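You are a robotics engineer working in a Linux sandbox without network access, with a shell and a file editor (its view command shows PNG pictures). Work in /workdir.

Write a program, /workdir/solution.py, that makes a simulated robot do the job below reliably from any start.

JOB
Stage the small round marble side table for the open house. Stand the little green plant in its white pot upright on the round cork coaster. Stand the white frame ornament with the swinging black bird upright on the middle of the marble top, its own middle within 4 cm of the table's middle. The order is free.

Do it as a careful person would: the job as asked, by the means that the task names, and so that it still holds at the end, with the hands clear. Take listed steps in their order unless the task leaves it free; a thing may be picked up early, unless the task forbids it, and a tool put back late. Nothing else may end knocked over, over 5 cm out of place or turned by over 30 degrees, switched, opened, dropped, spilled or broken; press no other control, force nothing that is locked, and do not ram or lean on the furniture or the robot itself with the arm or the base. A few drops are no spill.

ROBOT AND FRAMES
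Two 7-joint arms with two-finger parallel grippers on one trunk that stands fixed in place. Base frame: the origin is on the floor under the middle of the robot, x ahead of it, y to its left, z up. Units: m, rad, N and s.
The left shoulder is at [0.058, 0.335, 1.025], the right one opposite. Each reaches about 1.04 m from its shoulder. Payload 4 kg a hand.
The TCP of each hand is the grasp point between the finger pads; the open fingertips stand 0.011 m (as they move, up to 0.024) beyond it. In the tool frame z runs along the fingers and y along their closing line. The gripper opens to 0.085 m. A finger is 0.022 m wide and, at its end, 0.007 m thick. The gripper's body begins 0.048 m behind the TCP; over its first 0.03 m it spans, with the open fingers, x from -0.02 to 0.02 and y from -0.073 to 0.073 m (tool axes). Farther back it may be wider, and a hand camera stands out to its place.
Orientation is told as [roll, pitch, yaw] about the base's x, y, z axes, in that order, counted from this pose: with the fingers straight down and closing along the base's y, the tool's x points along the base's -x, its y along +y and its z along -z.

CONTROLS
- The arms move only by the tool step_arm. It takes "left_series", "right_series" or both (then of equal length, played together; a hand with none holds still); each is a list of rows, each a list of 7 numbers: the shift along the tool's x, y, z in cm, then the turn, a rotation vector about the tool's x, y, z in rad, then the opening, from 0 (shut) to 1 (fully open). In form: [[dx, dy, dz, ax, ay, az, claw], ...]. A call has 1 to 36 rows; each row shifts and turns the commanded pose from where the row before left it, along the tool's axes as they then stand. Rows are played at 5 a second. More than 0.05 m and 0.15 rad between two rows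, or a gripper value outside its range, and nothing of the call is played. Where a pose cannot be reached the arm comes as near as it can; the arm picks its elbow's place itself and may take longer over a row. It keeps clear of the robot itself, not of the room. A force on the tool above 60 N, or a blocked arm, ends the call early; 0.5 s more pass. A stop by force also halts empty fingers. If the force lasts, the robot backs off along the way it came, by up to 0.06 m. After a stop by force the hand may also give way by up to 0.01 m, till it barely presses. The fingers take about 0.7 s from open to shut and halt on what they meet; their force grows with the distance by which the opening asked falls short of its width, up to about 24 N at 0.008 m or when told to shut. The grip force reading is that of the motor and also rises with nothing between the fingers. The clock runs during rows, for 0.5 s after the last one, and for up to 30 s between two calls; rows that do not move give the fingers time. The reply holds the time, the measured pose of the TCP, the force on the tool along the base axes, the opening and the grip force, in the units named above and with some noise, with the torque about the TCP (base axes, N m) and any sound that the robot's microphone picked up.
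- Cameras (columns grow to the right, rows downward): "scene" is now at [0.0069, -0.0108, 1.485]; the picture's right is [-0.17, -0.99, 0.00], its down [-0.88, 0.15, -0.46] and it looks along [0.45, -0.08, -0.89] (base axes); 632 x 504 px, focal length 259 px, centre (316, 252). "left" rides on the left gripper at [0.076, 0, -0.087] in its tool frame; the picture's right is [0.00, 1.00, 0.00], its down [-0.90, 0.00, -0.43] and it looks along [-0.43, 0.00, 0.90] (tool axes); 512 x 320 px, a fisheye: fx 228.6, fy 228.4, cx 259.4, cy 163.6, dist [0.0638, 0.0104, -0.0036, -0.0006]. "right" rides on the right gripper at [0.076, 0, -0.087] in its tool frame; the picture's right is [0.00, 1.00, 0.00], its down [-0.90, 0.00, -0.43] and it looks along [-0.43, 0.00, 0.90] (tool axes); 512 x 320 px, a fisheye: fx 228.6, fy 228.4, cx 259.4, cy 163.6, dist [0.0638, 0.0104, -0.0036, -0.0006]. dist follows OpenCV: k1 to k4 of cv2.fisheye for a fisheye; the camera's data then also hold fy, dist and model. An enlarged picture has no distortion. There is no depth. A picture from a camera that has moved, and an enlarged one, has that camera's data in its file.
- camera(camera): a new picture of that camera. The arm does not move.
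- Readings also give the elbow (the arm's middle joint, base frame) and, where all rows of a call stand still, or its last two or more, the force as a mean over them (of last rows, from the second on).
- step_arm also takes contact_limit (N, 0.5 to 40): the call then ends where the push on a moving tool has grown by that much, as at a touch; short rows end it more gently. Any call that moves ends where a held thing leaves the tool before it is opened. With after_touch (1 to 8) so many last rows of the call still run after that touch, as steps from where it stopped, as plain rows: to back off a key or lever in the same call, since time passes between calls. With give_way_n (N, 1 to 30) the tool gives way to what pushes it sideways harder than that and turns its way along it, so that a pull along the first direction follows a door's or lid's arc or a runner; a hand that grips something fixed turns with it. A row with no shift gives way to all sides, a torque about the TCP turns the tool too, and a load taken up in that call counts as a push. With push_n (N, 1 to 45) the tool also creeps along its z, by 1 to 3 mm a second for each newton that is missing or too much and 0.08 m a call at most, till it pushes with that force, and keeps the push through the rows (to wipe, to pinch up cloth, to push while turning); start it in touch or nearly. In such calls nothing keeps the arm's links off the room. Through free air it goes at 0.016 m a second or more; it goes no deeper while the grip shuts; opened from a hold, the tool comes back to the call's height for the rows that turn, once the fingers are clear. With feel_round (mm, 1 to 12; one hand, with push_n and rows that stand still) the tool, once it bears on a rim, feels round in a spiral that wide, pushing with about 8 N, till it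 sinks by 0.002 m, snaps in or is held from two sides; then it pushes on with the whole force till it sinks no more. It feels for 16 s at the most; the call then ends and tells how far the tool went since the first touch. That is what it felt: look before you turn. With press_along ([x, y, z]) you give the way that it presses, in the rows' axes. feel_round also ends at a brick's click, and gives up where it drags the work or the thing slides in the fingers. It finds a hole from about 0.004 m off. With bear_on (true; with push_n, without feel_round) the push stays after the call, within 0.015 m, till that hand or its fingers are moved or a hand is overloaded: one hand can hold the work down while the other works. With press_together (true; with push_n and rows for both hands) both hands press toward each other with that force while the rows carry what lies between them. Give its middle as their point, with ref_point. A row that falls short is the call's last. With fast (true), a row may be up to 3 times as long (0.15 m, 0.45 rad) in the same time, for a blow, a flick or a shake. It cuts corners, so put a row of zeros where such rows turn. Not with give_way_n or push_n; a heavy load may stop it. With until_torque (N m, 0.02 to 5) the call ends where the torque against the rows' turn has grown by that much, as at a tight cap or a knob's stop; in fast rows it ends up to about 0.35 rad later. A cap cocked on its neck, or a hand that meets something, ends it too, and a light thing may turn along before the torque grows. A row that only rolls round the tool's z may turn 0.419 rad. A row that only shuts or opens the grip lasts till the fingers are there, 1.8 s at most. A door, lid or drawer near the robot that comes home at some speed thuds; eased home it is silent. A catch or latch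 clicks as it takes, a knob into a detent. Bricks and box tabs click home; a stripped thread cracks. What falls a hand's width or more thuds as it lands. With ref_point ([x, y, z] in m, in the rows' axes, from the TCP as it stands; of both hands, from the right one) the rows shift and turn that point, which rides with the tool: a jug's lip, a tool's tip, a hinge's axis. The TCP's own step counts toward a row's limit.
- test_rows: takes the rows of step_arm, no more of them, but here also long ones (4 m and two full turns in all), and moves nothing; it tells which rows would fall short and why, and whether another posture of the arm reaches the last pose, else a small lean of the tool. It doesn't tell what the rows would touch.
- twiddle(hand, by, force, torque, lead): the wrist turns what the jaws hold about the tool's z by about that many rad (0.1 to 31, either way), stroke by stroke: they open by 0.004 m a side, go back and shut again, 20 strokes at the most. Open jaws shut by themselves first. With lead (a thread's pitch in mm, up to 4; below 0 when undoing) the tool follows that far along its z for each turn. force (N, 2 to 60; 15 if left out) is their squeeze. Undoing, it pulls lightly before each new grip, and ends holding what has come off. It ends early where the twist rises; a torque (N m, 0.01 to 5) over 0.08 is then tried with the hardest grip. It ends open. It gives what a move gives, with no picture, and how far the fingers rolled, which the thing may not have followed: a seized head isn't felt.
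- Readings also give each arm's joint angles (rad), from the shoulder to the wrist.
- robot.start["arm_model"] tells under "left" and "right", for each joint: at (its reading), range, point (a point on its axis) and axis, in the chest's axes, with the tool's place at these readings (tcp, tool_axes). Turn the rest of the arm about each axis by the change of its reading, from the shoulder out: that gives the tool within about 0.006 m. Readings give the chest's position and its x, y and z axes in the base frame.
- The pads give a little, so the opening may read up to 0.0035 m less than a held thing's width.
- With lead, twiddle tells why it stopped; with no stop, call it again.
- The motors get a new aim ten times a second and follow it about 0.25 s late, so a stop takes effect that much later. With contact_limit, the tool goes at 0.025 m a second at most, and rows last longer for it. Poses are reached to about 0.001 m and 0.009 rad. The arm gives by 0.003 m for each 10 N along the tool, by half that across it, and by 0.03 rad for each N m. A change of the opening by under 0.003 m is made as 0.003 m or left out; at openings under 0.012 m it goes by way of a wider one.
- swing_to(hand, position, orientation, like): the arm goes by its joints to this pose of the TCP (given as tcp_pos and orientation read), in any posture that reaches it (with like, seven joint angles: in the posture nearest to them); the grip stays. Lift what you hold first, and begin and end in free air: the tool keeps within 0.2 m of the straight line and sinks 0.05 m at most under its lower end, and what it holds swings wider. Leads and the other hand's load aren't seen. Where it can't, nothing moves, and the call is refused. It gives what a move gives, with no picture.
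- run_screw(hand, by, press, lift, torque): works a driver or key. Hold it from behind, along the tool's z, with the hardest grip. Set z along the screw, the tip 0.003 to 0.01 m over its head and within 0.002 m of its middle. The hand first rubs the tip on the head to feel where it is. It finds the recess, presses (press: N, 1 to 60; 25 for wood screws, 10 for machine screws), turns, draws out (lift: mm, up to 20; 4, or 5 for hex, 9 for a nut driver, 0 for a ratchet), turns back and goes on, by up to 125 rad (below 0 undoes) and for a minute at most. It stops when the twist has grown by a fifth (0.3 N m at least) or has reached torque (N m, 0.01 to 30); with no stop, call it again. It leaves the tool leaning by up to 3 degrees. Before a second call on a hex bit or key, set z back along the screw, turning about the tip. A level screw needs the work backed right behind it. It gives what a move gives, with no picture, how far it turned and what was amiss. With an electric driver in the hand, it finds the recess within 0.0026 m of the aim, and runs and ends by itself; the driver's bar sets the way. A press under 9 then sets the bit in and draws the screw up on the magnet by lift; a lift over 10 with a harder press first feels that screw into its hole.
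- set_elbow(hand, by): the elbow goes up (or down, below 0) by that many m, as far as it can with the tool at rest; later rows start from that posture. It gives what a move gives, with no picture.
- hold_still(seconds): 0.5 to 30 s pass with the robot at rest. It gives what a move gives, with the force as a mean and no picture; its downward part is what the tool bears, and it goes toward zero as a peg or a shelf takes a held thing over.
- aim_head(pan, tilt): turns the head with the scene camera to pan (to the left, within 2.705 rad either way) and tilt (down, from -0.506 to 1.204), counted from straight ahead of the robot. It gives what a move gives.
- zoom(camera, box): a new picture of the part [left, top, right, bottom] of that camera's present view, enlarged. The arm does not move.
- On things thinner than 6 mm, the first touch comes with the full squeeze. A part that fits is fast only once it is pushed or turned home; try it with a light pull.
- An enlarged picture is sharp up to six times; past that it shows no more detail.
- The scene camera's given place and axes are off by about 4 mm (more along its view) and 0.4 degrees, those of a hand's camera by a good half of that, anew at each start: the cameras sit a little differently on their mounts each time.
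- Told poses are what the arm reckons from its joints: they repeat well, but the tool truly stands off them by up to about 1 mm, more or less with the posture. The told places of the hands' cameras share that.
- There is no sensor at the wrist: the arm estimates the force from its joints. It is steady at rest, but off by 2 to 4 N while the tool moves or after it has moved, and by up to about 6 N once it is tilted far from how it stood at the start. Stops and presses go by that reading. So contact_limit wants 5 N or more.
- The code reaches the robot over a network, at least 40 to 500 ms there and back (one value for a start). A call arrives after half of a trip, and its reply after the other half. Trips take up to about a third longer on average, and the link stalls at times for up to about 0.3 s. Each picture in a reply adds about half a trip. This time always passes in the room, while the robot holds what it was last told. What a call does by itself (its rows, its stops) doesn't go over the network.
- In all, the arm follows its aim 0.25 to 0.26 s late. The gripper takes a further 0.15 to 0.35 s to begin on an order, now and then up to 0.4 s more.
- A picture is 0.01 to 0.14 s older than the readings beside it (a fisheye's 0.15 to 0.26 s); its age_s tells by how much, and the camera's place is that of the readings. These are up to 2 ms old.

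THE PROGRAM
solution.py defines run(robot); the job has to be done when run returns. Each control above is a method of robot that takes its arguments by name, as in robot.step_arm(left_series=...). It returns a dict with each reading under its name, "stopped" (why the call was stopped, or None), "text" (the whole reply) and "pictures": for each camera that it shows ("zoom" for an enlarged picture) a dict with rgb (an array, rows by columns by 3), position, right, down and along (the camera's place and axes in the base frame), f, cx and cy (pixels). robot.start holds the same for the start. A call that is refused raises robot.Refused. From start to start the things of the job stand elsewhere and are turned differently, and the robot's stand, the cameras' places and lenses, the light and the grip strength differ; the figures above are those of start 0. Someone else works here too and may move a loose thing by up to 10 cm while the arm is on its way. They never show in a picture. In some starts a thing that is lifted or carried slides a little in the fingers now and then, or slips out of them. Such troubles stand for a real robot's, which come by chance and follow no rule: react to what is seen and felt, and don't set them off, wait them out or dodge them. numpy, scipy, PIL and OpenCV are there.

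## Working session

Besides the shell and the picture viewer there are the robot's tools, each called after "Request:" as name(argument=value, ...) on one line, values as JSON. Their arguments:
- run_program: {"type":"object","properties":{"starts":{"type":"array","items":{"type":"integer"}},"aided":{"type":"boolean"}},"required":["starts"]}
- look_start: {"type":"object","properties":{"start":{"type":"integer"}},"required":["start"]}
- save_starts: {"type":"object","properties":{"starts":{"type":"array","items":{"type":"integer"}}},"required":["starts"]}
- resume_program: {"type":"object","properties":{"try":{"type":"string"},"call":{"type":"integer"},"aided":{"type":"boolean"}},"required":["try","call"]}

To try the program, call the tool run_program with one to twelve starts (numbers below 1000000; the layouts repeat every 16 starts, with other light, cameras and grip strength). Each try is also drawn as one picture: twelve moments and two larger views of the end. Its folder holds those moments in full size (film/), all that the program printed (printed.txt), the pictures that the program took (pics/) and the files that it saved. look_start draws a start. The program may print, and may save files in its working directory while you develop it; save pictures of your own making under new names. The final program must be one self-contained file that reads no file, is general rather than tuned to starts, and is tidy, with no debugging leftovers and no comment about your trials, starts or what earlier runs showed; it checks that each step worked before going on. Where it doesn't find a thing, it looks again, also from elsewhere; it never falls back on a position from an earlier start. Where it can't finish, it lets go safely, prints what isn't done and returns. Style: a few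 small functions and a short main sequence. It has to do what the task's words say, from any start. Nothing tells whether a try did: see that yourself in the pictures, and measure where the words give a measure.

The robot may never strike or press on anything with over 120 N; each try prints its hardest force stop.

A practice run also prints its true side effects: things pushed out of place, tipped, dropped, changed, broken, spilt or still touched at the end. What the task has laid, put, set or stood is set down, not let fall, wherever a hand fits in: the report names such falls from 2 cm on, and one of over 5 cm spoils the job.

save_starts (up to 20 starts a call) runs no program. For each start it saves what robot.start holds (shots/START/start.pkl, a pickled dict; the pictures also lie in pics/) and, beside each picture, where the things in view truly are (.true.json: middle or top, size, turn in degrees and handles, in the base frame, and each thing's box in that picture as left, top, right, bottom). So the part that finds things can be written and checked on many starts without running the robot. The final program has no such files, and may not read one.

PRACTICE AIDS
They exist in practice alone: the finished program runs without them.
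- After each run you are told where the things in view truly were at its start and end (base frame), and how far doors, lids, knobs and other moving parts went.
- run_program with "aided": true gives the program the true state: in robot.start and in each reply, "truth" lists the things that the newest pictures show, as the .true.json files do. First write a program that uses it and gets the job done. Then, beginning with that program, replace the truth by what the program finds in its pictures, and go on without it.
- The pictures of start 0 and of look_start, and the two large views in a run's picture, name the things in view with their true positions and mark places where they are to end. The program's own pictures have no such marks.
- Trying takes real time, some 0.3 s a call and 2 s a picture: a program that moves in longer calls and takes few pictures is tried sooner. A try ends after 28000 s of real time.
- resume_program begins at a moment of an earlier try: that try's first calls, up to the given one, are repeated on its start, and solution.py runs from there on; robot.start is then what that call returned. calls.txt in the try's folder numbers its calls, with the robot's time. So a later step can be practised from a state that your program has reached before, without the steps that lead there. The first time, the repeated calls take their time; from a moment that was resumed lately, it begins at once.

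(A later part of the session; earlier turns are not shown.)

```bash
cd /workdir; ls; ls src; ls runs; cat runs/026_start1/sweep.txt; echo ------; cat runs/026_start10/sweep.txt
```

```text
a.txt
arm_v.py
b.txt
carve.npz
carve.py
dv.py
kin.py
lib.py
m.png
mont.py
pics
plan_only.py
runs
shots
sol_011.py
solution.py
src
src_old
start0
sv.py
tab.py
tfing.py
tlim.py
tplan.py
tplan4.py
tru.py
tspread.py
tspread2.py
tspread3.py
unwrap.py
a_head.py
b_aided.py
c_plan.py
d_move.py
e_aided.py
e_arm.py
e_arm2.py
e_exp.py
e_exp2.py
e_exp3.py
e_main.py
e_probe.py
e_probe2.py
e_t.py
x_debug.py
002_start1
003_start0
004_start0
005_start0
006_start0
007_start11
007_start2
007_start3
007_start5
007_start6
007_start7
008_start2
010_start3
010_start7
011_start0
011_start14
011_start3
011_start4
012_start0
013_start11
013_start14
013_start15
013_start2
013_start5
013_start7
014_start17
014_start18
014_start23
014_start27
014_start29
014_start31
015_start1
015_start11
015_start15
015_start2
015_start7
015_start9
016_start17
016_start18
016_start23
016_start27
016_start29
016_start31
017_start17
017_start18
017_start23
017_start27
017_start31
018_start3
019_start12
019_start14
020_start1
020_start11
020_start4
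021_start1
021_start11
021_start4
022_start15
022_start3
022_start4
023_start15
024_start18
024_start23
024_start27
025_start12
025_start14
025_start15
025_start3
025_start5
025_start6
026_start1
026_start10
az 138 -62 f4 P[g2 d0,-0 z0 t0 F18,19] dy0 C[g2 d-1,3 z19 t1 F33,17] v1 R[g17 d-4,14 z0 t0 F18,0] rel 18 58 -8
az 148 -52 f8 P[g2 d0,-1 z0 t0 F18,19] dy5 C[g7 d0,-2 z18 t0 F20,29] v2 R[g20 d1,-3 z0 t0 F0,0] rel 4 4 1
az 136 -88 f1 P[g1 d1,0 z0 t0 F17,21] dy3 C[g1 d1,1 z19 t0 F17,21] v1 R[g15 d2,1 z0 t0 F0,0] rel 6 6 1
az 118 -94 f1 P[g3 d0,-0 z0 t0 F18,20] dy-5 C[g8 d-1,-0 z10 t8 F0,17 STOP] v0 R[g49 d4,-1 z0 t0 F0,0] rel 1 1 1
az 78 -110 f6 P[g3 d1,-1 z0 t0 F20,19] dy0 C[g3 d0,-1 z17 t1 F20,18] v1 R[g15 d-1,-0 z0 t0 F0,0] rel 9 9 5
az 83 -117 f2 P[g2 d0,-0 z0 t0 F18,19] dy1 C[g2 d1,0 z19 t0 F18,19] v2 R[g19 d2,-0 z0 t0 F0,0] rel 6 6 1
az 79 -133 f5 P[g2 d1,0 z0 t0 F19,20] dy0 C[g3 d1,0 z19 t1 F19,22] v1 R[g17 d-1,-0 z0 t0 F0,0] rel 8 8 3
az 56 -144 f9 P[g3 d1,0 z0 t0 F20,19] dy0 C[g3 d1,0 z19 t0 F19,18] v0 R[g18 d-0,-1 z0 t0 F0,0] rel 7 7 1
az 41 -171 f1 P[g5 d1,1 z0 t0 F17,8] dy5 C[g5 d1,1 z0 t0 F21,8] v1 R[g16 d5,1 z0 t0 F0,0] rel 4 4 1
az 40 176 f1 P[g24 d11,-3 z0 t0 F11,20] dy24 C[g24 d12,0 z0 t0 F2,15 STOP] v2 R[g53 d13,1 z0 t0 F0,0] rel 1 1 -1
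az -27 145 f8 P[g2 d0,0 z0 t0 F18,18] dy0 C[g2 d0,1 z19 t1 F18,19] v1 R[g15 d0,-15 z0 t0 F0,17] rel 17 59 -3
az -23 149 f6 P[g3 d0,1 z0 t0 F19,19] dy6 C[g10 d1,-3 z19 t2 F20,35] v0 R[g17 d4,-17 z0 t0 F0,21] rel 12 33 2
------
az 148 -64 f3 P[g3 d-0,0 z0 t0 F18,18] dy-1 C[g3 d0,-1 z19 t0 F18,18] v0 R[g20 d-0,-2 z0 t0 F0,0] rel 6 6 1
az 136 -88 f1 P[g3 d-0,-0 z0 t0 F17,17] dy1 C[g4 d0,-0 z20 t0 F17,17] v1 R[g20 d2,-1 z0 t0 F0,0] rel 5 5 2
az 119 -105 f1 P[g3 d0,-0 z0 t0 F19,18] dy-5 C[g3 d-0,-1 z18 t0 F18,19] v2 R[g34 d1,-1 z0 t0 F0,0] rel 1 1 -2
az 118 -106 f1 P[g3 d-0,-1 z0 t0 F17,17] dy-6 C[g3 d0,0 z18 t1 F17,17] v1 R[g19 d2,-0 z0 t0 F0,0] rel 4 4 -3
az 119 -105 f1 P[g3 d1,-0 z0 t0 F17,17] dy-5 C[g4 d1,-2 z17 t3 F21,20] v0 R[g20 d1,0 z0 t0 F0,0] rel 5 5 0
az 118 -106 f1 P[g3 d-0,-1 z0 t0 F17,17] dy-5 v1 R[g42 d2,-1 z0 t0 F0,0] rel 1 1 -1
az 119 -105 f1 P[g3 d0,-1 z0 t0 F17,17] dy-4 C[g4 d0,-1 z19 t1 F17,17] v2 R[g34 d1,-0 z0 t0 F0,0] rel 2 2 -1
az 118 -106 f1 P[g3 d0,-1 z0 t0 F19,18] dy-6 C[g3 d1,1 z18 t1 F19,18] v1 R[g19 d2,1 z0 t0 F0,0] rel 5 5 -4
az 118 -106 f1 P[g4 d0,-1 z0 t0 F21,20] dy-5 C[g6 d1,-0 z18 t1 F11,20] v0 R[g36 d3,0 z0 t0 F0,0] rel 2 2 -2
az 119 -93 f1 P[g4 d0,-1 z0 t0 F20,20] dy-4 C[g5 d0,1 z18 t1 F18,18] v1 R[g19 d5,-1 z0 t0 F0,0] rel 2 2 0
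az 119 -105 f1 P[g3 d-0,-1 z0 t0 F18,18] dy-5 C[g3 d-0,0 z18 t1 F18,18] v2 R[g42 d3,-3 z0 t0 F0,0] rel 4 4 -2
az 119 -105 f1 P[g3 d0,-1 z0 t0 F18,17] dy-5 v1 R[g39 d2,-2 z0 t0 F0,0] rel 0 0 0
az 119 -105 f1 P[g3 d-0,-1 z0 t0 F18,16] dy-5 C[g4 d0,-0 z19 t1 F18,20] v0 R[g19 d2,1 z0 t0 F0,0] rel 5 5 -4
az 119 -105 f1 P[g3 d-0,-1 z0 t0 F19,17] dy-5 C[g8 d2,2 z16 t4 F5,14 STOP] v1 R[g46 d6,6 z0 t0 F0,0] rel 6 6 2
az 120 -104 f0 P[g3 d0,-0 z0 t0 F18,17] dy-4 C[g3 d1,0 z19 t0 F18,17] v2 R[g30 d-0,-2 z0 t0 F0,0] rel 3 3 -2
az 118 -106 f1 P[g3 d0,-1 z0 t0 F17,17] dy-6 v1 R[g44 d-2,5 z0 t0 F0,0] rel 8 17 -7
az 119 -105 f1 P[g3 d0,-1 z0 t0 F17,19] dy-4 C[g3 d-0,0 z18 t1 F17,18] v0 R[g19 d1,-1 z0 t0 F0,0] rel 4 4 -3
az 118 -106 f1 P[g3 d0,-0 z0 t0 F17,17] dy-6 v1 R[g42 d-1,-4 z0 t0 F0,0] rel 1 1 0
az 136 -88 f1 P[g3 d-0,-0 z0 t0 F17,21] dy2 C[g4 d1,-0 z19 t0 F18,20] v2 R[g32 d2,-1 z0 t0 F0,0] rel 2 2 7
az 83 -105 f2 P[g3 d-1,0 z0 t0 F17,17] dy2 C[g4 d-1,2 z19 t3 F17,17] v1 R[g22 d-1,-1 z0 t0 F0,0] rel 4 4 -2
az 77 -111 f7 P[g3 d-0,-1 z0 t0 F17,18] dy3 C[g7 d-1,6 z17 t2 F42,21] v0 R[g20 d-3,17 z0 t0 F21,0] rel 14 35 -1
```

```bash
cd /workdir/src; cat a_head.py c_plan.py
```

```text
"""Stage the marble side table: the plant onto the coaster, the ornament onto the middle.

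The pot is wider than the jaws, so both hands cradle it between their half-open fingers.
The ornament is taken by its top bar.  Both are carried just above the marble.
A place on the table is an array (x, y, angle) in the base frame.
"""
from collections import namedtuple
from contextlib import ExitStack

import cv2
import numpy as np
from scipy.spatial.transform import Rotation

# The things, in m.
TOP, TABLE_R, TABLE_THICK = 0.53, 0.21, 0.02
COASTER_R, COASTER_H = 0.05, 0.006
POT_FOOT_R, POT_R, POT_H, CROWN_R, CROWN_H = 0.0445, 0.047, 0.102, 0.068, 0.125
STRANDS = np.array([  # the stiff strands that hang over the pot: angle in degrees, radius, height of the end
    [-47, 0.065, 0.045], [-38, 0.067, 0.028], [0, 0.058, 0.045], [14, 0.061, 0.055], [52, 0.059, 0.023],
    [62, 0.065, 0.015], [69, 0.065, 0.015], [105, 0.068, 0.056], [111, 0.062, 0.058], [157, 0.059, 0.058],
    [163, 0.066, 0.042]])
BAR_H, BAR_R, POST = 0.251, 0.006, 0.075
BASE = np.array([0.085, 0.032])
MIDDLE_LIMIT = 0.04
# The armchair's armrest next to the table, as a sloping rod counted from the marble's middle.
ARMREST, ARMREST_R = np.array([[-0.14, -0.366, -0.024], [0.3, -0.18, 0.115]]), 0.062

# The robot.
HANDS = {"left": 1, "right": -1}
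UP = np.array([0.0, 0.0, 1.0])
FINGERS_DOWN = np.diag([-1.0, 1.0, -1.0])
WRIST, REACH_NEAR, REACH_FAR = 0.31, 0.255, 0.723
SIDE_POSTURE = [-0.5, 1.2, -0.6, 1.8, 0.8, -0.8, 1.6]
TOP_POSTURE = [-0.2, 0.8, -0.7, 1.4, 0.55, 1.1, -0.7]
HAND_BALLS = np.array(  # x, y, z in the tool frame, radius
    [[0, y * s, z, r] for s in (1, -1) for y, z, r in
     [(0.037, 0.005, 0.015), (0.046, -0.03, 0.02), (0.049, -0.062, 0.02)]]
    + [[0, 0, -z, 0.046] for z in (0.11, 0.16, 0.21, 0.26, WRIST)]
    + [[0.076, 0, -0.095, 0.03], [0.055, 0, -0.17, 0.045]])

# The holds.
SPREADS, PITCH = np.radians([84, 78, 72, 66]), np.radians(30)
CRADLE_ANGLES = np.radians(np.arange(-48, 41, 2))
CARRY_CLAWS, TURN_CLAWS = (0.8, 0.75, 0.7), (0.8, 0.7, 0.6, 0.5)
TIP_H, CRADLE_PLAY, CRADLE_FORCE = 0.017, 0.014, 20
STAND_OFF, DESCENT = 0.045, (0.26, 0.19, 0.13, 0.06, 0.0)
HOVER, TRAVEL_Z = (0.1, 0.045, 0.0), 0.95
PLANT_LIFT, ORNAMENT_LIFT = 0.018, 0.013

Cradle = namedtuple("Cradle", "spread left right")  # half the angle between the hands, and their claws


class Trouble(Exception):
    """A step did not work; the hands are to let go and the job is to be looked at anew."""


# ---------------------------------------------------------------- geometry

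def unit(v):
    return v / np.linalg.norm(v, axis=-1, keepdims=True)


def heading(angle):
    return np.stack([np.cos(angle), np.sin(angle), np.zeros_like(angle)], -1)


def on_table(place, height=0.0):
    return np.asarray(place)[..., :3] * [1, 1, 0] + (TOP + height) * UP


def apart(a, b):
    return np.linalg.norm(a[..., :2] - b[..., :2], axis=-1)


def turned(place, points):
    """Points (m, 3) of a thing's own frame, for the thing standing at places (..., 3)."""
    angle = place[..., 2, None]
    return (on_table(place)[..., None, :] + points[:, :1] * heading(angle)
            + points[:, 1:2] * heading(angle + np.pi / 2) + points[:, 2:3] * UP)


def tool_axes(z, x):
    z = unit(z)
    x = unit(x - z * (x @ z))
    return np.column_stack([x, np.cross(z, x), z])


def pose_at(place, grip):
    """The tool's pose for a grip that is given in the frame of the thing at that place."""
    position, axes = grip
    return turned(place, position[None])[0], Rotation.from_rotvec(place[2] * UP).as_matrix() @ axes


def gripped_place(pose, grip):
    """The place of a thing that the tool, at this pose, has in that grip."""
    turn = pose[1] @ grip[1].T
    return np.array([*(pose[0] - turn @ grip[0])[:2], np.arctan2(turn[1, 0], turn[0, 0])])


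def grid(*axes):
    return np.stack(np.meshgrid(*axes, indexing="ij"), -1).reshape(-1, len(axes))


# ---------------------------------------------------------------- planning

def shoulder(hand):
    return np.array([0.058, 0.335 * HANDS[hand], 1.025])


def fingertip(claw):
    """Where the inner face of a fingertip ends when it bears on the pot, as y and z in the tool frame."""
    return 0.0425 * claw + 0.002, 0.024 - 0.013 * claw ** 2


def cradle_grip(hand, cradle, back=0.0, rise=0.0, play=CRADLE_PLAY):
    """One hand's pose at the pot; the place's angle is the direction midway between the hands."""
    way, pitch = heading(-HANDS[hand] * cradle.spread), PITCH + rise
    axes = tool_axes(way * np.cos(pitch) - UP * np.sin(pitch), UP)
    half, length = fingertip(getattr(cradle, hand))
    depth = np.sqrt(POT_FOOT_R ** 2 - half ** 2) + 0.0055
    return [0, play * HANDS[hand], TIP_H + rise] - depth * way - (length + back) * axes[:, 2], axes


def bar_grip(hand, ornament, lean):
    """The pose on the top bar, leaning away from the shoulder, with the camera on the far side."""
    dx, dy, _ = on_table(ornament) - shoulder(hand)
    away = heading(np.arctan2(dy, dx) - ornament[2])
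    z = away * np.sin(lean) - UP * np.cos(lean)
    return BAR_H * UP, tool_axes(z, np.array([np.copysign(1.0, away[0]), 0, 0]))


def frame_distance(points, ornament):
    """Distance of points from the upright sheet that the ornament's frame spans."""
    d = points - on_table(ornament)
    along = np.abs((d * heading(ornament[..., 2])).sum(-1))
    across = (d * heading(ornament[..., 2] + np.pi / 2)).sum(-1)
    return np.sqrt(np.maximum(along - POST, 0) ** 2 + across ** 2 + np.maximum(d[..., 2] - BAR_H, 0) ** 2)


def armrest_distance(points, table):
    d, axis = points - on_table(table) - ARMREST[0], unit(ARMREST[1] - ARMREST[0])
    off = np.linalg.norm(np.cross(d, axis), axis=-1) - ARMREST_R
    return np.hypot(np.maximum(off, 0), np.minimum(d @ axis, 0))


def reach_room(places, hand, grip):
    """How far the wrist is from both ends of the arm's reach and from the robot's own trunk."""
    wrist = turned(places, (grip[0] - WRIST * grip[1][:, 2])[None])[..., 0, :]
    reach = np.linalg.norm(wrist - shoulder(hand), axis=-1)
    return np.minimum.reduce([REACH_FAR - reach, reach - REACH_NEAR, wrist[..., 0] - 0.19])


def cradle_room(places, table, ornament, *stance):
    """The least clearance of the two hands round a pot at these places."""
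    rooms = []
    for hand in HANDS:
        position, axes = grip = cradle_grip(hand, *stance)
        balls = turned(places, position + HAND_BALLS[:, :3] @ axes.T)
        room = np.minimum(frame_distance(balls, ornament) - 0.015, armrest_distance(balls, table) + 0.005)
        rooms += [(room - HAND_BALLS[:, 3]).min(-1), reach_room(places, hand, grip)]
    return np.min(np.broadcast_arrays(*rooms), axis=0)


def landing_room(places, table, ornament, cradle):
    """The same for the hands' whole way down to a pot, which is also their way back up."""
    stances = [(0, 0)] + [(STAND_OFF, rise) for rise in DESCENT]
    return np.minimum.reduce([cradle_room(places, table, ornament, cradle, *stance) for stance in stances])


def strand_room(places, plant, cradle):
    """The least clearance between the four fingers on the pot and the plant's strands."""
    ends = turned(plant, STRANDS[:, 1:2] * heading(np.radians(STRANDS[:, 0])) + STRANDS[:, 2:] * UP)
    points = []
    for hand in HANDS:
        position, axes = cradle_grip(hand, cradle, play=0)
        half, length = fingertip(getattr(cradle, hand))
        finger = grid([-0.007, 0.007], [0.004 + half, -0.004 - half], length - np.arange(0.004, 0.045, 0.005))
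        points.append(position + finger @ axes.T)
    points = turned(places, np.concatenate(points))[..., None, :]
    return np.hypot(apart(points, ends), np.maximum(ends[:, 2] - points[..., 2], 0)).min((-1, -2)) - 0.008


def plant_gap(plant, ornament):
    """Clearance between the ornament and the plant or its coaster."""
    return frame_distance(on_table(plant), ornament) - BASE[1] - COASTER_R


def base_room(places, table):
    """How far the corners of the ornament's base lie inside the table's rim."""
    corners = turned(places, grid([-1, 1], [-1, 1], [0]) * [*BASE, 0])
    return TABLE_R - apart(corners, table).max(-1)


def strain(room):
    return 30 * np.maximum(1 - room / 0.03, 0) ** 2


def best_path(start, vias, goals, goal_cost, room_of):
    """The cheapest two-leg path to a goal, as its cost and its three corners; tight places cost more."""
    def legs(ends):
        span = vias[:, None] - ends
        places = ends + np.linspace(0, 1, 9)[:, None, None, None] * span
        return np.linalg.norm(span * [1, 1, 0.1], axis=-1) * (1 + strain(room_of(places)).mean(0))

    few = np.argsort(goal_cost)[:12]
    vias = np.concatenate([vias, (start + goals[few]) / 2])
    cost = legs(start[None]) + legs(goals[few]) + goal_cost[few]
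    via, goal = np.unravel_index(cost.argmin(), cost.shape)
    return cost.min(), np.array([start, vias[via], goals[few[goal]]])


def along_path(path, step):
    """Places along a path, about that far apart, both ends included."""
    places = [path[:1]]
    for a, b in zip(path, path[1:]):
        n = int(np.ceil(np.linalg.norm((b - a) * [1, 1, 0.1]) / step))
        places.append(np.linspace(a, b, n + 1)[1:])
    return np.concatenate(places)


def table_places(table, radius, step, angles):
    span = np.arange(-radius, radius + step / 2, step)
    places = grid(table[0] + span, table[1] + span, angles)
    return places[apart(places, table) <= radius + 1e-6]


def plant_path(things, cradle, start):
    """The cradled pot's way onto the coaster: its cost and its corners."""
    table, coaster, ornament = things["table"], things["coaster"], things["ornament"]
    slack = min(plant_gap(start, ornament) - 0.02, plant_gap(coaster, ornament) - 0.02, 0)

    def room(places):
        return np.minimum(cradle_room(places, table, ornament, cradle), plant_gap(places, ornament) - slack)

    goals = grid(coaster[:1], coaster[1:2], start[2] + np.radians(np.arange(-48, 49, 3)))
    goal_cost = 0.1 * strain(landing_room(goals, table, ornament, cradle)) + 0.3 * np.abs(goals[:, 2] - start[2])
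    return best_path(start, table_places(table, 0.15, 0.03, CRADLE_ANGLES[8:-8:6]), goals, goal_cost, room)


def best_cradle(things, plant, spread, claws, turn=0.0):
    """The cost, cradle and place of the best hold on the plant from which the hands can also turn it so far."""
    starts = grid(plant[:1], plant[1:2], CRADLE_ANGLES)
    room = landing_room(np.array([starts, starts + [0, 0, turn]]), things["table"], things["ornament"],
                        Cradle(spread, 0.75, 0.75)).min(0)
    cradles = [Cradle(spread, *pair) for pair in grid(claws, claws)]
    costs = 0.1 * strain(room) + 2 * abs(spread - SPREADS[1]) + [
        0.3 * strain(3 * strand_room(starts, plant, cradle)) + 3.2 - 2 * (cradle.left + cradle.right)
        for cradle in cradles]
    cradle, start = np.unravel_index(costs.argmin(), costs.shape)
    return costs.min(), cradles[cradle], starts[start]


def cheapest(plans):
    return min(plans, key=lambda plan: plan[0])


def plan_carry(things):
    """The cradle and the path that best bring the plant onto the coaster."""
    plans = []
    for spread in SPREADS:
        cost, cradle, start = best_cradle(things, things["plant"], spread, CARRY_CLAWS)
        more, path = plant_path(things, cradle, start)
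        plans.append((cost + more, cradle, path))
    return cheapest(plans)[1:]


def plan_turn(things):
    """The cradle and the turn on the spot after which the strands best leave room for a firm hold."""
    plant, plans = things["plant"], []
    for turn in np.radians([-45, -30, -15, 15, 30, 45]):
        after = min(best_cradle(things, plant + [0, 0, turn], spread, CARRY_CLAWS[:1])[0] for spread in SPREADS)
        cost, cradle, start = cheapest(best_cradle(things, plant, spread, TURN_CLAWS, turn) for spread in SPREADS)
        plans.append((cost + 2 * after, cradle, np.array([start, start + [0, 0, turn]])))
    return cheapest(plans)[1:]


def without_ornament(things):
    return {**things, "ornament": things["table"] + [9, 0, 0]}


def ornament_in_way(things, cradle, path):
    table, ornament = things["table"], things["ornament"]
    free = without_ornament(things)["ornament"]
    for room, places in ((cradle_room, along_path(path, 0.01)), (landing_room, path[[0, -1]])):
        rooms = room(places, table, ornament, cradle)
        if np.any((rooms < 0.002) & (rooms < room(places, table, free, cradle))):
            return True
    return plant_gap(along_path(path, 0.01), ornament).min() < min(plant_gap(path[0], ornament) - 0.002, -0.002)


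def plan_plant(things):
    """A sound carry, or else a turn that leads to one; None if the ornament has to make room first."""
    def sound(scene, cradle, path):
        return strand_room(path[0], scene["plant"], cradle) > 0.0035 and not ornament_in_way(scene, cradle, path)

    carry = plan_carry(things)
    if sound(things, *carry):
        return carry
    cradle, path = plan_turn(things)
    after = {**things, "plant": things["plant"] + path[1] - path[0]}
    if sound(things, cradle, path) and sound(after, *plan_carry(after)):
        return cradle, path
    return None if ornament_in_way(things, *carry) else carry


def ornament_path(things, hand, grip, goals, goal_cost):
    """The held ornament's way to the best of these goals: its cost, its corners and whether it is free."""
    table, start = things["table"], things["ornament"]

    def room(places):
        return np.minimum.reduce([plant_gap(things["plant"], places), plant_gap(things["coaster"], places),
                                  reach_room(places, hand, grip), base_room(places, table) + 0.03])

    vias = table_places(table, 0.15, 0.03, start[2] + np.radians(np.arange(-90, 91, 30)))
    goal_cost = goal_cost + 0.1 * strain(room(goals)) + 0.05 * np.abs(goals[:, 2] - start[2])
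    cost, path = best_path(start, vias, goals, goal_cost + 0.1 * strain(room(start)), room)
    return cost, path, room(along_path(path, 0.01)).min() > min(room(start), 0) - 0.004


def plan_ornament(things, goals):
    """The hand and the grip with which the ornament is best brought to one of these goals."""
    start = things["ornament"]
    hand = min(HANDS, key=lambda h: apart(shoulder(h), start))
    leans = np.radians([0, 15, 30, 45])
    grips = [bar_grip(hand, start, lean) for lean in leans]
    costs, _, free = zip(*(ornament_path(things, hand, grip, *goals) for grip in grips))
    if not any(free):
        raise Trouble("there is no free way for the ornament")
    return hand, grips[np.argmin(np.where(free, costs + 0.15 * leans, np.inf))]


def middle_goals(things):
    turns = things["ornament"][2] + np.radians(np.arange(-100, 101, 4))
    goals = table_places(things["table"], 0.03, 0.003, turns)
    off = apart(goals, things["table"])
    return goals, 0.1 * strain(MIDDLE_LIMIT - off) + 5 * off


def parking_goals(things):
    """Places for the ornament, the cheaper the better they leave the plant's way free."""
    table = things["table"]
    goals = table_places(table, 0.18, 0.015, things["ornament"][2] + np.radians(np.arange(-90, 91, 15)))
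    goals = goals[base_room(goals, table) > 0.008]
    cradle, path = plan_carry(without_ornament(things))
    way = along_path(path, 0.03)[:, None]
    room = np.minimum(plant_gap(way, goals), cradle_room(way, table, goals[:, None], cradle)).min(0)
    room = np.minimum(room, landing_room(path[[0, -1], None], table, goals[:, None], cradle).min(0))
    return goals, 0.2 * strain(room - 0.01)
```

```bash
cd /workdir/src; cat d_move.py e_main.py
```

```text
# ---------------------------------------------------------------- moving

class Arms:
    """The robot with its newest readings."""

    def __init__(self, robot):
        self.robot, self.now = robot, robot.start
        self.claw = dict.fromkeys(HANDS, 1.0)

    def call(self, control, **arguments):
        try:
            self.now = {**self.now, **getattr(self.robot, control)(**arguments)}
        except self.robot.Refused as refusal:
            raise Trouble(f"{control} was refused: {refusal}") from None
        return self.now["stopped"]

    def pose(self, hand):
        turn = Rotation.from_euler("xyz", self.now[hand + "_orientation"]).as_matrix()
        return np.array(self.now[hand + "_tcp_pos"]), turn @ FINGERS_DOWN

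    def play(self, series, **options):
        """Plays rows of six numbers for each hand; tells why they were stopped, if they were."""
        for i in range(0, len(next(iter(series.values()))), 36):
            rows = {hand + "_series": [[*map(float, row), self.claw[hand]] for row in rows[i:i + 36]]
                    for hand, rows in series.items()}
            stopped = self.call("step_arm", **rows, **options)
            if stopped:
                return stopped
        return None

    def move(self, targets, step=0.03, **options):
        """Moves hands straight toward poses."""
        ends = {hand: (self.pose(hand), target) for hand, target in targets.items()}
        n = 1 + int(max(max(np.linalg.norm(q - p) / step, Rotation.from_matrix(a.T @ b).magnitude() / 0.12)
                        for (p, a), (q, b) in ends.values()))
        series = {}
        for hand, ((p, a), (q, b)) in ends.items():
            turn = Rotation.from_matrix(a.T @ b).as_rotvec() / n
            series[hand] = [[*100 * (q - p) @ a @ Rotation.from_rotvec(i * turn).as_matrix() / n, *turn]
                            for i in range(n)]
        return self.play(series, **options)

    def is_at(self, hand, pose):
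        position, axes = self.pose(hand)
        return np.linalg.norm(position - pose[0]) < 0.006 and Rotation.from_matrix(axes.T @ pose[1]).magnitude() < 0.05

    def go(self, targets, **options):
        """Moves hands straight to poses, and checks that they came there."""
        stopped = self.move(targets, **options)
        for hand, pose in targets.items():
            if not self.is_at(hand, pose):
                raise Trouble(f"the {hand} hand did not reach its place ({stopped or 'out of reach'})")

    def travel(self, hand, pose, like):
        """Takes an empty hand high over the things to a pose, in a posture like the given one."""
        position, axes = self.pose(hand)
        self.move({hand: (position * [1, 1, 0] + TRAVEL_Z * UP, axes)})
        high = pose[0] * [1, 1, 0] + TRAVEL_Z * UP
        angles = Rotation.from_matrix(pose[1] @ FINGERS_DOWN).as_euler("xyz")
        try:
            self.call("swing_to", hand=hand, position=high.tolist(), orientation=angles.tolist(), like=like)
        except Trouble:
            self.go({hand: (high, pose[1])})

    def set_claws(self, claws):
        self.claw.update(claws)
        self.play({hand: np.zeros((3, 6)) for hand in claws})

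    def draw_back(self, hands, distance):
        self.play({hand: np.tile([0, 0, -100 * distance / 6, 0, 0, 0], (6, 1)) for hand in hands})

    def carry(self, hand, steps, **options):
        return self.play({hand: rows_for(steps, self.pose(hand)[1])}, **options)


def rows_for(steps, axes):
    """The rows that move a tool with these axes by steps (dx, dy, dz, turn about the upright)."""
    rows = []
    for *shift, turn in steps:
        rows.append([*100 * np.array(shift) @ axes, *turn * UP @ axes])
        axes = Rotation.from_rotvec(turn * UP).as_matrix() @ axes
    return rows


def rising(height, n):
    return np.tile([0, 0, height / n, 0], (n, 1))


def following(path):
    """The level steps along a path."""
    return np.insert(np.diff(along_path(path, 0.005), axis=0), 2, 0, axis=1)


def lookout(hand, table):
    """The pose from which a hand's camera overlooks the table."""
    way = heading(-HANDS[hand] * np.radians(78))
    return on_table(table, 0.33) - 0.25 * way, tool_axes(way * np.cos(0.5) - UP * np.sin(0.5), UP)


def go_to_lookouts(arms, table):
    for hand in HANDS:
        pose = lookout(hand, table)
        if Rotation.from_matrix(arms.pose(hand)[1].T @ pose[1]).magnitude() > 0.9:
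            arms.travel(hand, pose, SIDE_POSTURE)
    arms.go({hand: lookout(hand, table) for hand in HANDS})


# ---------------------------------------------------------------- the plant

def cradle_poses(place, *stance):
    return {hand: pose_at(place, cradle_grip(hand, *stance)) for hand in HANDS}


def cradled_places(arms, cradle):
    """Where each of the two hands has the pot; the two agree if all four fingers lie on it."""
    return np.array([gripped_place(arms.pose(hand), cradle_grip(hand, cradle, play=0)) for hand in HANDS])


def cradle_heights(arms, cradle):
    return np.array([arms.pose(hand)[0][2] - TOP - cradle_grip(hand, cradle)[0][2] for hand in HANDS])


def move_cradle(arms, cradle, steps, height, **options):
    """Moves the pot by steps while both hands come level at that height; tells why it stopped, if it did."""
    place, series = cradled_places(arms, cradle).mean(0), {}
    poses = cradle_poses(place, cradle)
    for hand, now in zip(HANDS, cradle_heights(arms, cradle)):
        series[hand] = rows_for(steps + rising(height - now, len(steps)), poses[hand][1])
    pot = (place - arms.pose("right")[0]) * [1, 1, 0] @ poses["right"][1]
    return arms.play(series, ref_point=pot.tolist(), **options)


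def ground(place, coaster):
    """The height of what a pot at this place stands on."""
    return COASTER_H * (apart(place, coaster) < COASTER_R + POT_FOOT_R / 2)


def descend_to_plant(arms, eyes, cradle, path):
    """Brings both hands down beside the pot, with a fresh look at each stage; returns the pot's place."""
    arms.claw.update(left=cradle.left, right=cradle.right)
    place, planned = path[0].copy(), eyes.things["plant"]
    for rise in DESCENT:
        guard = {"step": 0.015, "contact_limit": 10} if rise < DESCENT[0] else {}
        arms.go(cradle_poses(place, cradle, STAND_OFF, rise + ground(place, eyes.things["coaster"])), **guard)
        things = eyes.look()
        if apart(things["plant"], place) > 0.015 or ornament_in_way(things, cradle, path):
            raise Trouble("the things have been moved")
        place[:2] = things["plant"][:2]
    return place


def press_pot(arms, cradle):
    carry_cradle(arms, cradle, rising(0, 8), push_n=CRADLE_FORCE, press_together=True)
    show(arms, "pressed", cradle)
    if apart(*cradled_places(arms, cradle)) > 0.008:
        raise Trouble("the fingers do not lie on the pot")


def carry_plant(arms, eyes, cradle):
    """Lifts the pot and carries it, in short legs, until it is seen to be over the coaster."""
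    if min(arms.now[hand + "_grasp_force"] for hand in HANDS) < 11:
        raise Trouble("the hold on the pot is not firm")
    carry_cradle(arms, cradle, rising(PLANT_LIFT - cradle_height(arms, cradle), 6))
    for _ in range(20):
        show(arms, "carry", cradle)
        place = cradled_places(arms, cradle).mean(0)
        things, height = eyes.look_at_held_plant(place)
        place[:2] = things["plant"][:2]
        if apart(place, things["coaster"]) < 0.0025:
            return
        if height < COASTER_H + 0.002:
            raise Trouble("the pot has slid down between the fingers")
        _, path = plant_path(things, cradle, place)
        if ornament_in_way(things, cradle, path):
            raise Trouble("the ornament is in the plant's way")
        carry_cradle(arms, cradle, following(path)[:9])
    raise Trouble("the plant did not come over the coaster")


def let_go_of_plant(arms, eyes, cradle):
    """Sets the pot down, takes the press off, and frees it from the sprung fingers."""
    place = cradled_places(arms, cradle).mean(0)
    arms.carry(HANDS, rising(ground(place, eyes.things["coaster"]) - 0.002 - cradle_height(arms, cradle), 6))
    show(arms, "set", cradle)
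    across = heading(place[2] + np.pi / 2)
    for wider in (0.1, 0.0, 0.1):
        arms.move({hand: (arms.pose(hand)[0] + 0.011 * side * across, arms.pose(hand)[1])
                   for hand, side in HANDS.items()}, step=0.003)
        show(arms, "part", cradle)
        if apart(*cradled_places(arms, cradle)) > 0.02 and max(arms.now[hand + "_grasp_force"] for hand in HANDS) < 3:
            return
        arms.set_claws({hand: min(arms.claw[hand] + wider, 1.0) for hand in HANDS})
        show(arms, "wider", cradle)


def raise_hands(arms):
    """Takes both hands straight up over the things, tipping them forward to spare the elbows."""
    poses = {}
    for hand in HANDS:
        position, axes = arms.pose(hand)
        rise = max(TOP + 0.32 - position[2], 0)
        poses[hand] = position + rise * UP, axes @ Rotation.from_rotvec([0, -rise, 0]).as_matrix()
    arms.move(poses)


def move_plant(arms, eyes, cradle, path):
    """Turns the plant on the spot or carries it onto the coaster, as the path says."""
    with ExitStack() as afterwards:
        afterwards.callback(raise_hands, arms)
        place = descend_to_plant(arms, eyes, cradle, path)
        afterwards.callback(show, arms, "backed", cradle)
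        afterwards.callback(arms.draw_back, HANDS, STAND_OFF)
        arms.go(cradle_poses(place, cradle, 0, ground(place, eyes.things["coaster"])), step=0.006, contact_limit=10)
        afterwards.callback(let_go_of_plant, arms, eyes, cradle)
        press_pot(arms, cradle)
        if apart(path[0], path[-1]) == 0:
            carry_cradle(arms, cradle, following(path))
        else:
            carry_plant(arms, eyes, cradle)


# ---------------------------------------------------------------- the ornament

def over_bar(place, grip, back):
    position, axes = pose_at(place, grip)
    return position - back * axes[:, 2], axes


def holds_bar(arms, hand):
    return 0.006 < arms.now[hand + "_gripper_width"] < 0.018


def descend_to_ornament(arms, eyes, hand, grip):
    """Brings the open fingers astride the top bar, with a fresh look at each stage."""
    place = eyes.things["ornament"]
    for back in HOVER:
        guard = {"step": 0.012, "contact_limit": 8} if back < HOVER[0] else {}
        arms.go({hand: over_bar(place, grip, back)}, **guard)
        seen = eyes.look()["ornament"]
        if np.linalg.norm((seen - place) * [1, 1, 0.05]) > 0.015:
            raise Trouble("the ornament has been moved")
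        place = seen
    arms.go({hand: over_bar(place, grip, 0)}, step=0.005)


def carry_ornament(arms, eyes, hand, grip, goals_of):
    """Lifts the ornament and carries it, in short legs, to the best of its goals."""
    if arms.carry(hand, rising(ORNAMENT_LIFT, 4)) or not holds_bar(arms, hand):
        raise Trouble("the ornament slipped as it was lifted")
    load = arms.now[hand + "_contact_force"][2]
    things = eyes.look_past_held_ornament(gripped_place(arms.pose(hand), grip))
    _, path, free = ornament_path(things, hand, grip, *goals_of(things))
    if not free:
        raise Trouble("there is no free way for the ornament")
    steps = following(path)
    for i in range(0, len(steps), 4):
        stopped = arms.carry(hand, steps[i:i + 4])
        show(arms, "ocarry")
        if stopped or not holds_bar(arms, hand) or arms.now[hand + "_contact_force"][2] > load + 4.5:
            show(arms, "oslip")
            raise Trouble("the ornament has slid down in the fingers")


def set_ornament_down(arms, hand):
    arms.carry(hand, rising(TOP + BAR_H - 0.001 - arms.pose(hand)[0][2], 8), contact_limit=7)
    show(arms, "oset")


def move_ornament(arms, eyes, goals_of):
    hand, grip = plan_ornament(eyes.things, goals_of(eyes.things))
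    arms.claw[hand] = 1.0
    arms.travel(hand, over_bar(eyes.things["ornament"], grip, HOVER[0]), TOP_POSTURE)
    with ExitStack() as afterwards:
        afterwards.callback(arms.draw_back, [hand], 0.06)
        descend_to_ornament(arms, eyes, hand, grip)
        afterwards.callback(arms.set_claws, {hand: 0.8})
        arms.set_claws({hand: 0.25})
        arms.set_claws({hand: 0.0})
        if not holds_bar(arms, hand):
            raise Trouble("the fingers did not catch the bar")
        afterwards.callback(set_ornament_down, arms, hand)
        carry_ornament(arms, eyes, hand, grip, goals_of)


# ---------------------------------------------------------------- the job

def undone(things):
    """What is still to be done."""
    left = {"plant": apart(things["plant"], things["coaster"]) > 0.015,
            "ornament": apart(things["ornament"], things["table"]) > MIDDLE_LIMIT - 0.004}
    return [name for name, open_ in left.items() if open_]


def run(robot):
    arms = Arms(robot)
    eyes = Eyes(arms)
    for _ in range(10):
        try:
            things = eyes.survey()
            todo = undone(things)
            if not todo:
                print("The plant stands on the coaster and the ornament on the middle of the table.")
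                break
            if "plant" not in todo:
                move_ornament(arms, eyes, middle_goals)
            elif plan := plan_plant(things):
                print("plan", np.round(plan[0], 2), np.degrees(plan[1][:, 2]).round(), strand_room(plan[1][0], things["plant"], plan[0]).round(4))
                move_plant(arms, eyes, *plan)
            else:
                print("PARK")
                move_ornament(arms, eyes, parking_goals)
        except Trouble as trouble:
            print(f"Starting over: {trouble}.")
    finish(arms)
```

```bash
cd /workdir/src; cat b_aided.py x_debug.py e_t.py; cat ../lib.py ../tru.py ../sv.py
```

```text
def project(view, points):
    d = points - view["position"]
    x, y, z = d @ view["right"], d @ view["down"], d @ view["along"]
    return np.stack([view["cx"] + view["f"] * x / z, view["cy"] + view["f"] * y / z], -1)
class Eyes:
    def __init__(self,arms):
        self.arms=arms; self.things=None
    def survey(self):
        arms=self.arms; table=truth(arms)['table']
        go_to_lookouts(arms,table)
        if self.things is None:
            arms.call('aim_head',pan=float(np.arctan2(table[1],table[0])),tilt=float(np.arctan2(.9,table[0])))
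            arms.call('camera',camera='scene'); sv=arms.now['pictures']['scene']
            u,v=project(sv,on_table(table,.08)); w=sv['f']*.3
            self.box=[int(u-w*1.25),int(v-w),int(u+w*1.25),int(v+w)]
        return self.look(tag='survey')
    def look(self,held=None,tag='look'):
        arms=self.arms; views={}; tr={}
        arms.call('zoom',camera='scene',box=self.box); views['scene']=arms.now['pictures']['zoom']; t0=truth(arms)
        for c in HANDS:
            arms.call('camera',camera=c); views[c]=arms.now['pictures'][c]
        t=truth(arms)
        LOG.append(dict(tag=tag,held=held,views=views,truth=t,truth0=t0,poses={h:arms.pose(h) for h in HANDS},claw=dict(arms.claw)))
        self.things={k:t[k] for k in ('table','plant','coaster','ornament')}
        return self.things
    def look_at_held_plant(self,place):
        t=self.look(held=('plant',place),tag='hplant'); return t,LAST['pt']['centre'][2]-.605
    def look_past_held_ornament(self,place):
        t=self.look(held=('ornament',place),tag='horn'); return {**t,'ornament':place}

import pickle
QUIET=('ocarry','carry','part','wider','oset'); LAST={}; LOG=[]
def truth(arms):
    t=arms.now.get('truth') or []
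    for x in (t['things'] if isinstance(t,dict) else t):
        n=x['name']
        if n=='marble side table': LAST['table']=np.array([*(x.get('top') or x['centre'])[:2],0])
        if n=='coaster': LAST['coaster']=np.array([*(x.get('top') or x['centre'])[:2],0])
        if n=='potted succulent':
            a=np.radians(x['yaw']); LAST['plant']=np.array([*x['centre'][:2],a])+.002*heading(a)-.0043*heading(a+np.pi/2); LAST['pt']=x
        if n=='swing ornament': LAST['ornament']=np.array([*x['centre'][:2],np.radians(x['yaw'])]); LAST['ot']=x
        if n=='bird swing': LAST['bird']=x.get('now')
    return dict(LAST)
def show(arms,tag,cr=None):
    t=truth(arms); r=arms.now
    if 'pt' not in t: return
    p,o=t['pt'],t['ot']
    if cr is None:
        h=min(HANDS,key=lambda h:apart(arms.pose(h)[0],t['ornament'])); q=(arms.pose(h)[0]-on_table(t['ornament'],BAR_H))*1e3
        s=f"tcp-bar {q.round()} z{(o['centre'][2]-.659)*1e3:.0f} t{o['tilt']} bird{t['bird']} w{r[h+'_gripper_width']*1e3:.1f} f{r[h+'_contact_force']} off{apart(t['ornament'],t['table'])*1e3:.0f}"
    else:
        pl=cradled_places(arms,cr); q=(t['plant']-pl.mean(0))[:2]*1e3; e=(t['plant']-t['coaster'])*1e3
        s=f"g{apart(*pl)*1e3:.0f} d{q[0]:.0f},{q[1]:.0f} z{(p['centre'][2]-.605)*1e3:.0f} t{p['tilt']} y{p['yaw']:.0f} F{r['left_grasp_force']:.0f},{r['right_grasp_force']:.0f} f{np.hypot(*r['left_contact_force'][:2]):.0f},{np.hypot(*r['right_contact_force'][:2]):.0f} e{e[0]:.0f},{e[1]:.0f}"
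    line=f"{tag} {r['time_s']:.0f}s {s} {(r['stopped'] or '')[11:55]}"
    open('detail.txt','a').write(line+'\n')
    if tag not in QUIET: print(line)
def finish(arms):
    t=truth(arms)
    if 'pt' in t: print('END plant %.0f ornament %.0f'%(1e3*apart(t['plant'],t['coaster']),1e3*apart(t['ornament'],t['table'])))
    pickle.dump(LOG,open('log.pkl','wb'))

def run(robot):
    arms=Arms(robot); eyes=Eyes(arms); t=eyes.survey(); home=t['table']+[-.04,.09,0]; first=True
    def st(tag,cr):
        r=arms.now; t=truth(arms); p=t['pt']; pl=cradled_places(arms,cr); q=(t['plant']-pl.mean(0))[:2]*1e3
        return f" {tag}[g{apart(*pl)*1e3:.0f} d{q[0]:.0f},{q[1]:.0f} z{(p['centre'][2]-.605)*1e3:.0f} t{p['tilt']} F{r['left_grasp_force']:.0f},{r['right_grasp_force']:.0f}{' STOP' if r['stopped'] else ''}]"
    S0=np.zeros((6,4)); log=open('sweep.txt','w')
    for k in range(34):
        t=truth(arms)
        if t['pt']['tilt']>10: break
        best=None
        for sp in (68,74,80,86):
            cr=Cradle(np.radians(sp),.8,.8); starts=grid(t['plant'][:1],t['plant'][1:2],np.radians(np.arange(-12,9,2)))
            f=strand_room(starts,t['plant'],cr); ok=landing_room(starts,t['table'],t['ornament'],cr)>.005
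            for s,ff in zip(starts[ok],f[ok]):
                c=abs(ff-(.002,.005,.008)[k%3])+np.random.rand()*.001
                if best is None or c<best[0]: best=c,cr,s,ff
        _,cr,place,ff=best; arms.claw.update(left=.8,right=.8)
        try:
            for up in (DESCENT if first else (0,)):
                arms.go(cradle_poses(place,cr,STAND_OFF,up),**(dict(contact_limit=10,step=.015) if first and up<.2 else {}))
                if first: eyes.look()
                place[:2]=truth(arms)['plant'][:2]
            first=False
            if k%3==0: eyes.look(tag='standoff')
            y0=LAST['pt']['yaw']; az=[(np.degrees(place[2]-HANDS[h]*cr.spread)-y0)%360-180 for h in HANDS]
            out=f"az {az[0]:.0f} {az[1]:.0f} f{1e3*strand_room(place,truth(arms)['plant'],cr):.0f}"
            arms.go(cradle_poses(place,cr),step=.008)
            s=move_cradle(arms,cr,np.zeros((8,4)),0,push_n=CRADLE_FORCE,press_together=True); out+=st('P',cr)+' dy%.0f'%((LAST['pt']['yaw']-y0+180)%360-180)
            d=np.clip(home-truth(arms)['plant'],-.02,.02); steps=np.tile([d[0]/8,d[1]/8,0,np.radians(12)/8],(8,1))
            good=min(arms.now[h+'_grasp_force'] for h in HANDS)>11 and apart(*cradled_places(arms,cr))<.008
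            if good and not s: s=move_cradle(arms,cr,S0,PLANT_LIFT)
            if not s: s=move_cradle(arms,cr,steps,PLANT_LIFT*good); out+=st('C',cr)
            move_cradle(arms,cr,S0,-.002); p0=truth(arms)['plant']; y0=LAST['pt']['yaw']; place=cradled_places(arms,cr).mean(0); across=heading(place[2]+np.pi/2)
            def part(dist,step): return arms.move({h:(arms.pose(h)[0]+dist*sd*across,arms.pose(h)[1]) for h,sd in HANDS.items()},step=step)
            v=k%4 if k%4<3 else 1
            if v==0: arms.claw.update(left=.9,right=.9); s=part(.02,.005)
            if v==1: arms.claw.update(left=.9,right=.9); s=part(.02,.0025)
            if v==2: s=part(.007,.003); arms.claw.update(left=.9,right=.9); s=part(.014,.002)
            out+=' v%d'%v+st('R',cr)
            if apart(*cradled_places(arms,cr))<.014: part(.01,.003)
            r1=apart(p0,truth(arms)['plant'])
            arms.draw_back(HANDS,STAND_OFF)
            print(out,'rel %.0f %.0f %.0f'%(r1*1e3,1e3*apart(p0,truth(arms)['plant']),LAST['pt']['yaw']-y0),file=log,flush=True)
        except Trouble as e: print('TROUBLE',e)
    finish(arms)
import numpy as np, cv2, pickle
from scipy.spatial.transform import Rotation as Rot
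R0=np.diag([-1.,1,-1])
def rot_of(rpy): return Rot.from_euler('xyz',rpy).as_matrix()@R0
def rpy_of(R): return Rot.from_matrix(R@R0).as_euler('xyz')
def pose(r,h): return np.array(r[h+'_tcp_pos']),rot_of(r[h+'_orientation'])
def rows_to(p,R,p1,R1,claw,step=0.04,turn=0.13):
    rv=Rot.from_matrix(R.T@R1).as_rotvec()
    n=max(1,int(np.ceil(max(np.linalg.norm(p1-p)/step,np.linalg.norm(rv)/turn))))
    rows=[]
    for i in range(n):
        Ri=R@Rot.from_rotvec(rv*i/n).as_matrix()
        rows.append([*map(float,100*Ri.T@(p1-p)/n),*map(float,rv/n),claw])
    return rows
def frame(z,x):
    z=np.array(z,float);z/=np.linalg.norm(z);x=np.array(x,float);x=x-z*(x@z);x/=np.linalg.norm(x)
    return np.column_stack([x,np.cross(z,x),z])
def parse(things):
    o={}
    for t in things:
        n=t['name']
        if n=='marble side table' and 'top' in t: o['table']=np.array(t['top'])
        if n=='coaster' and 'top' in t: o['coaster']=np.array(t['top'])
        if n=='potted succulent': o['plant']=np.array(t['centre']); o['plant_t']=t
        if n=='swing ornament': o['orn']=np.array(t['centre']); o['orn_t']=t
    return o
def proj(p,X):
    d=np.asarray(X)-p['position']; x,y,z=d@p['right'],d@p['down'],d@p['along']
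    if p.get('model')=='fisheye':
        r=np.hypot(x,y); th=np.arctan2(r,z); k=p['dist']; td=th*(1+k[0]*th**2+k[1]*th**4+k[2]*th**6+k[3]*th**8)
        return np.stack([p['cx']+p['f']*td*x/r,p['cy']+p['fy']*td*y/r],-1)
    return np.stack([p['cx']+p['f']*x/z,p['cy']+p['f']*y/z],-1)
import json,pickle,numpy as np
def parse(things):
    o={}
    for t in things:
        n=t['name']
        if n=='marble side table' and 'top' in t: o['table']=np.array(t['top'])
        if n=='coaster' and 'top' in t: o['coaster']=np.array(t['top'])
        if n=='potted succulent': o['plant']=np.array(t['centre']); o['plant_t']=t
        if n=='swing ornament': o['orn']=np.array(t['centre']); o['orn_t']=t
    return o
def truth(s):
    return parse(json.load(open(f'shots/{s}/pics/000_scene.true.json'))['things'])
def start(s): return pickle.load(open(f'shots/{s}/start.pkl','rb'))
import pickle,sys,numpy as np,cv2
L=pickle.load(open(sys.argv[1],'rb'))
print([(i,e['tag']) for i,e in enumerate(L)])
rows=[]
for i in map(int,sys.argv[2:]):
    ims=[v['rgb'] for v in L[i]['views'].values()]
    print({k:(v['rgb'].shape,round(v['f'])) for k,v in L[i]['views'].items()})
    h=400
    rows.append(np.hstack([cv2.resize(m,(int(m.shape[1]*h/m.shape[0]),h)) for m in ims]))
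w=max(r.shape[1] for r in rows)
cv2.imwrite('m.png',np.vstack([np.pad(r,((0,0),(0,w-r.shape[1]),(0,0))) for r in rows])[...,::-1])
```

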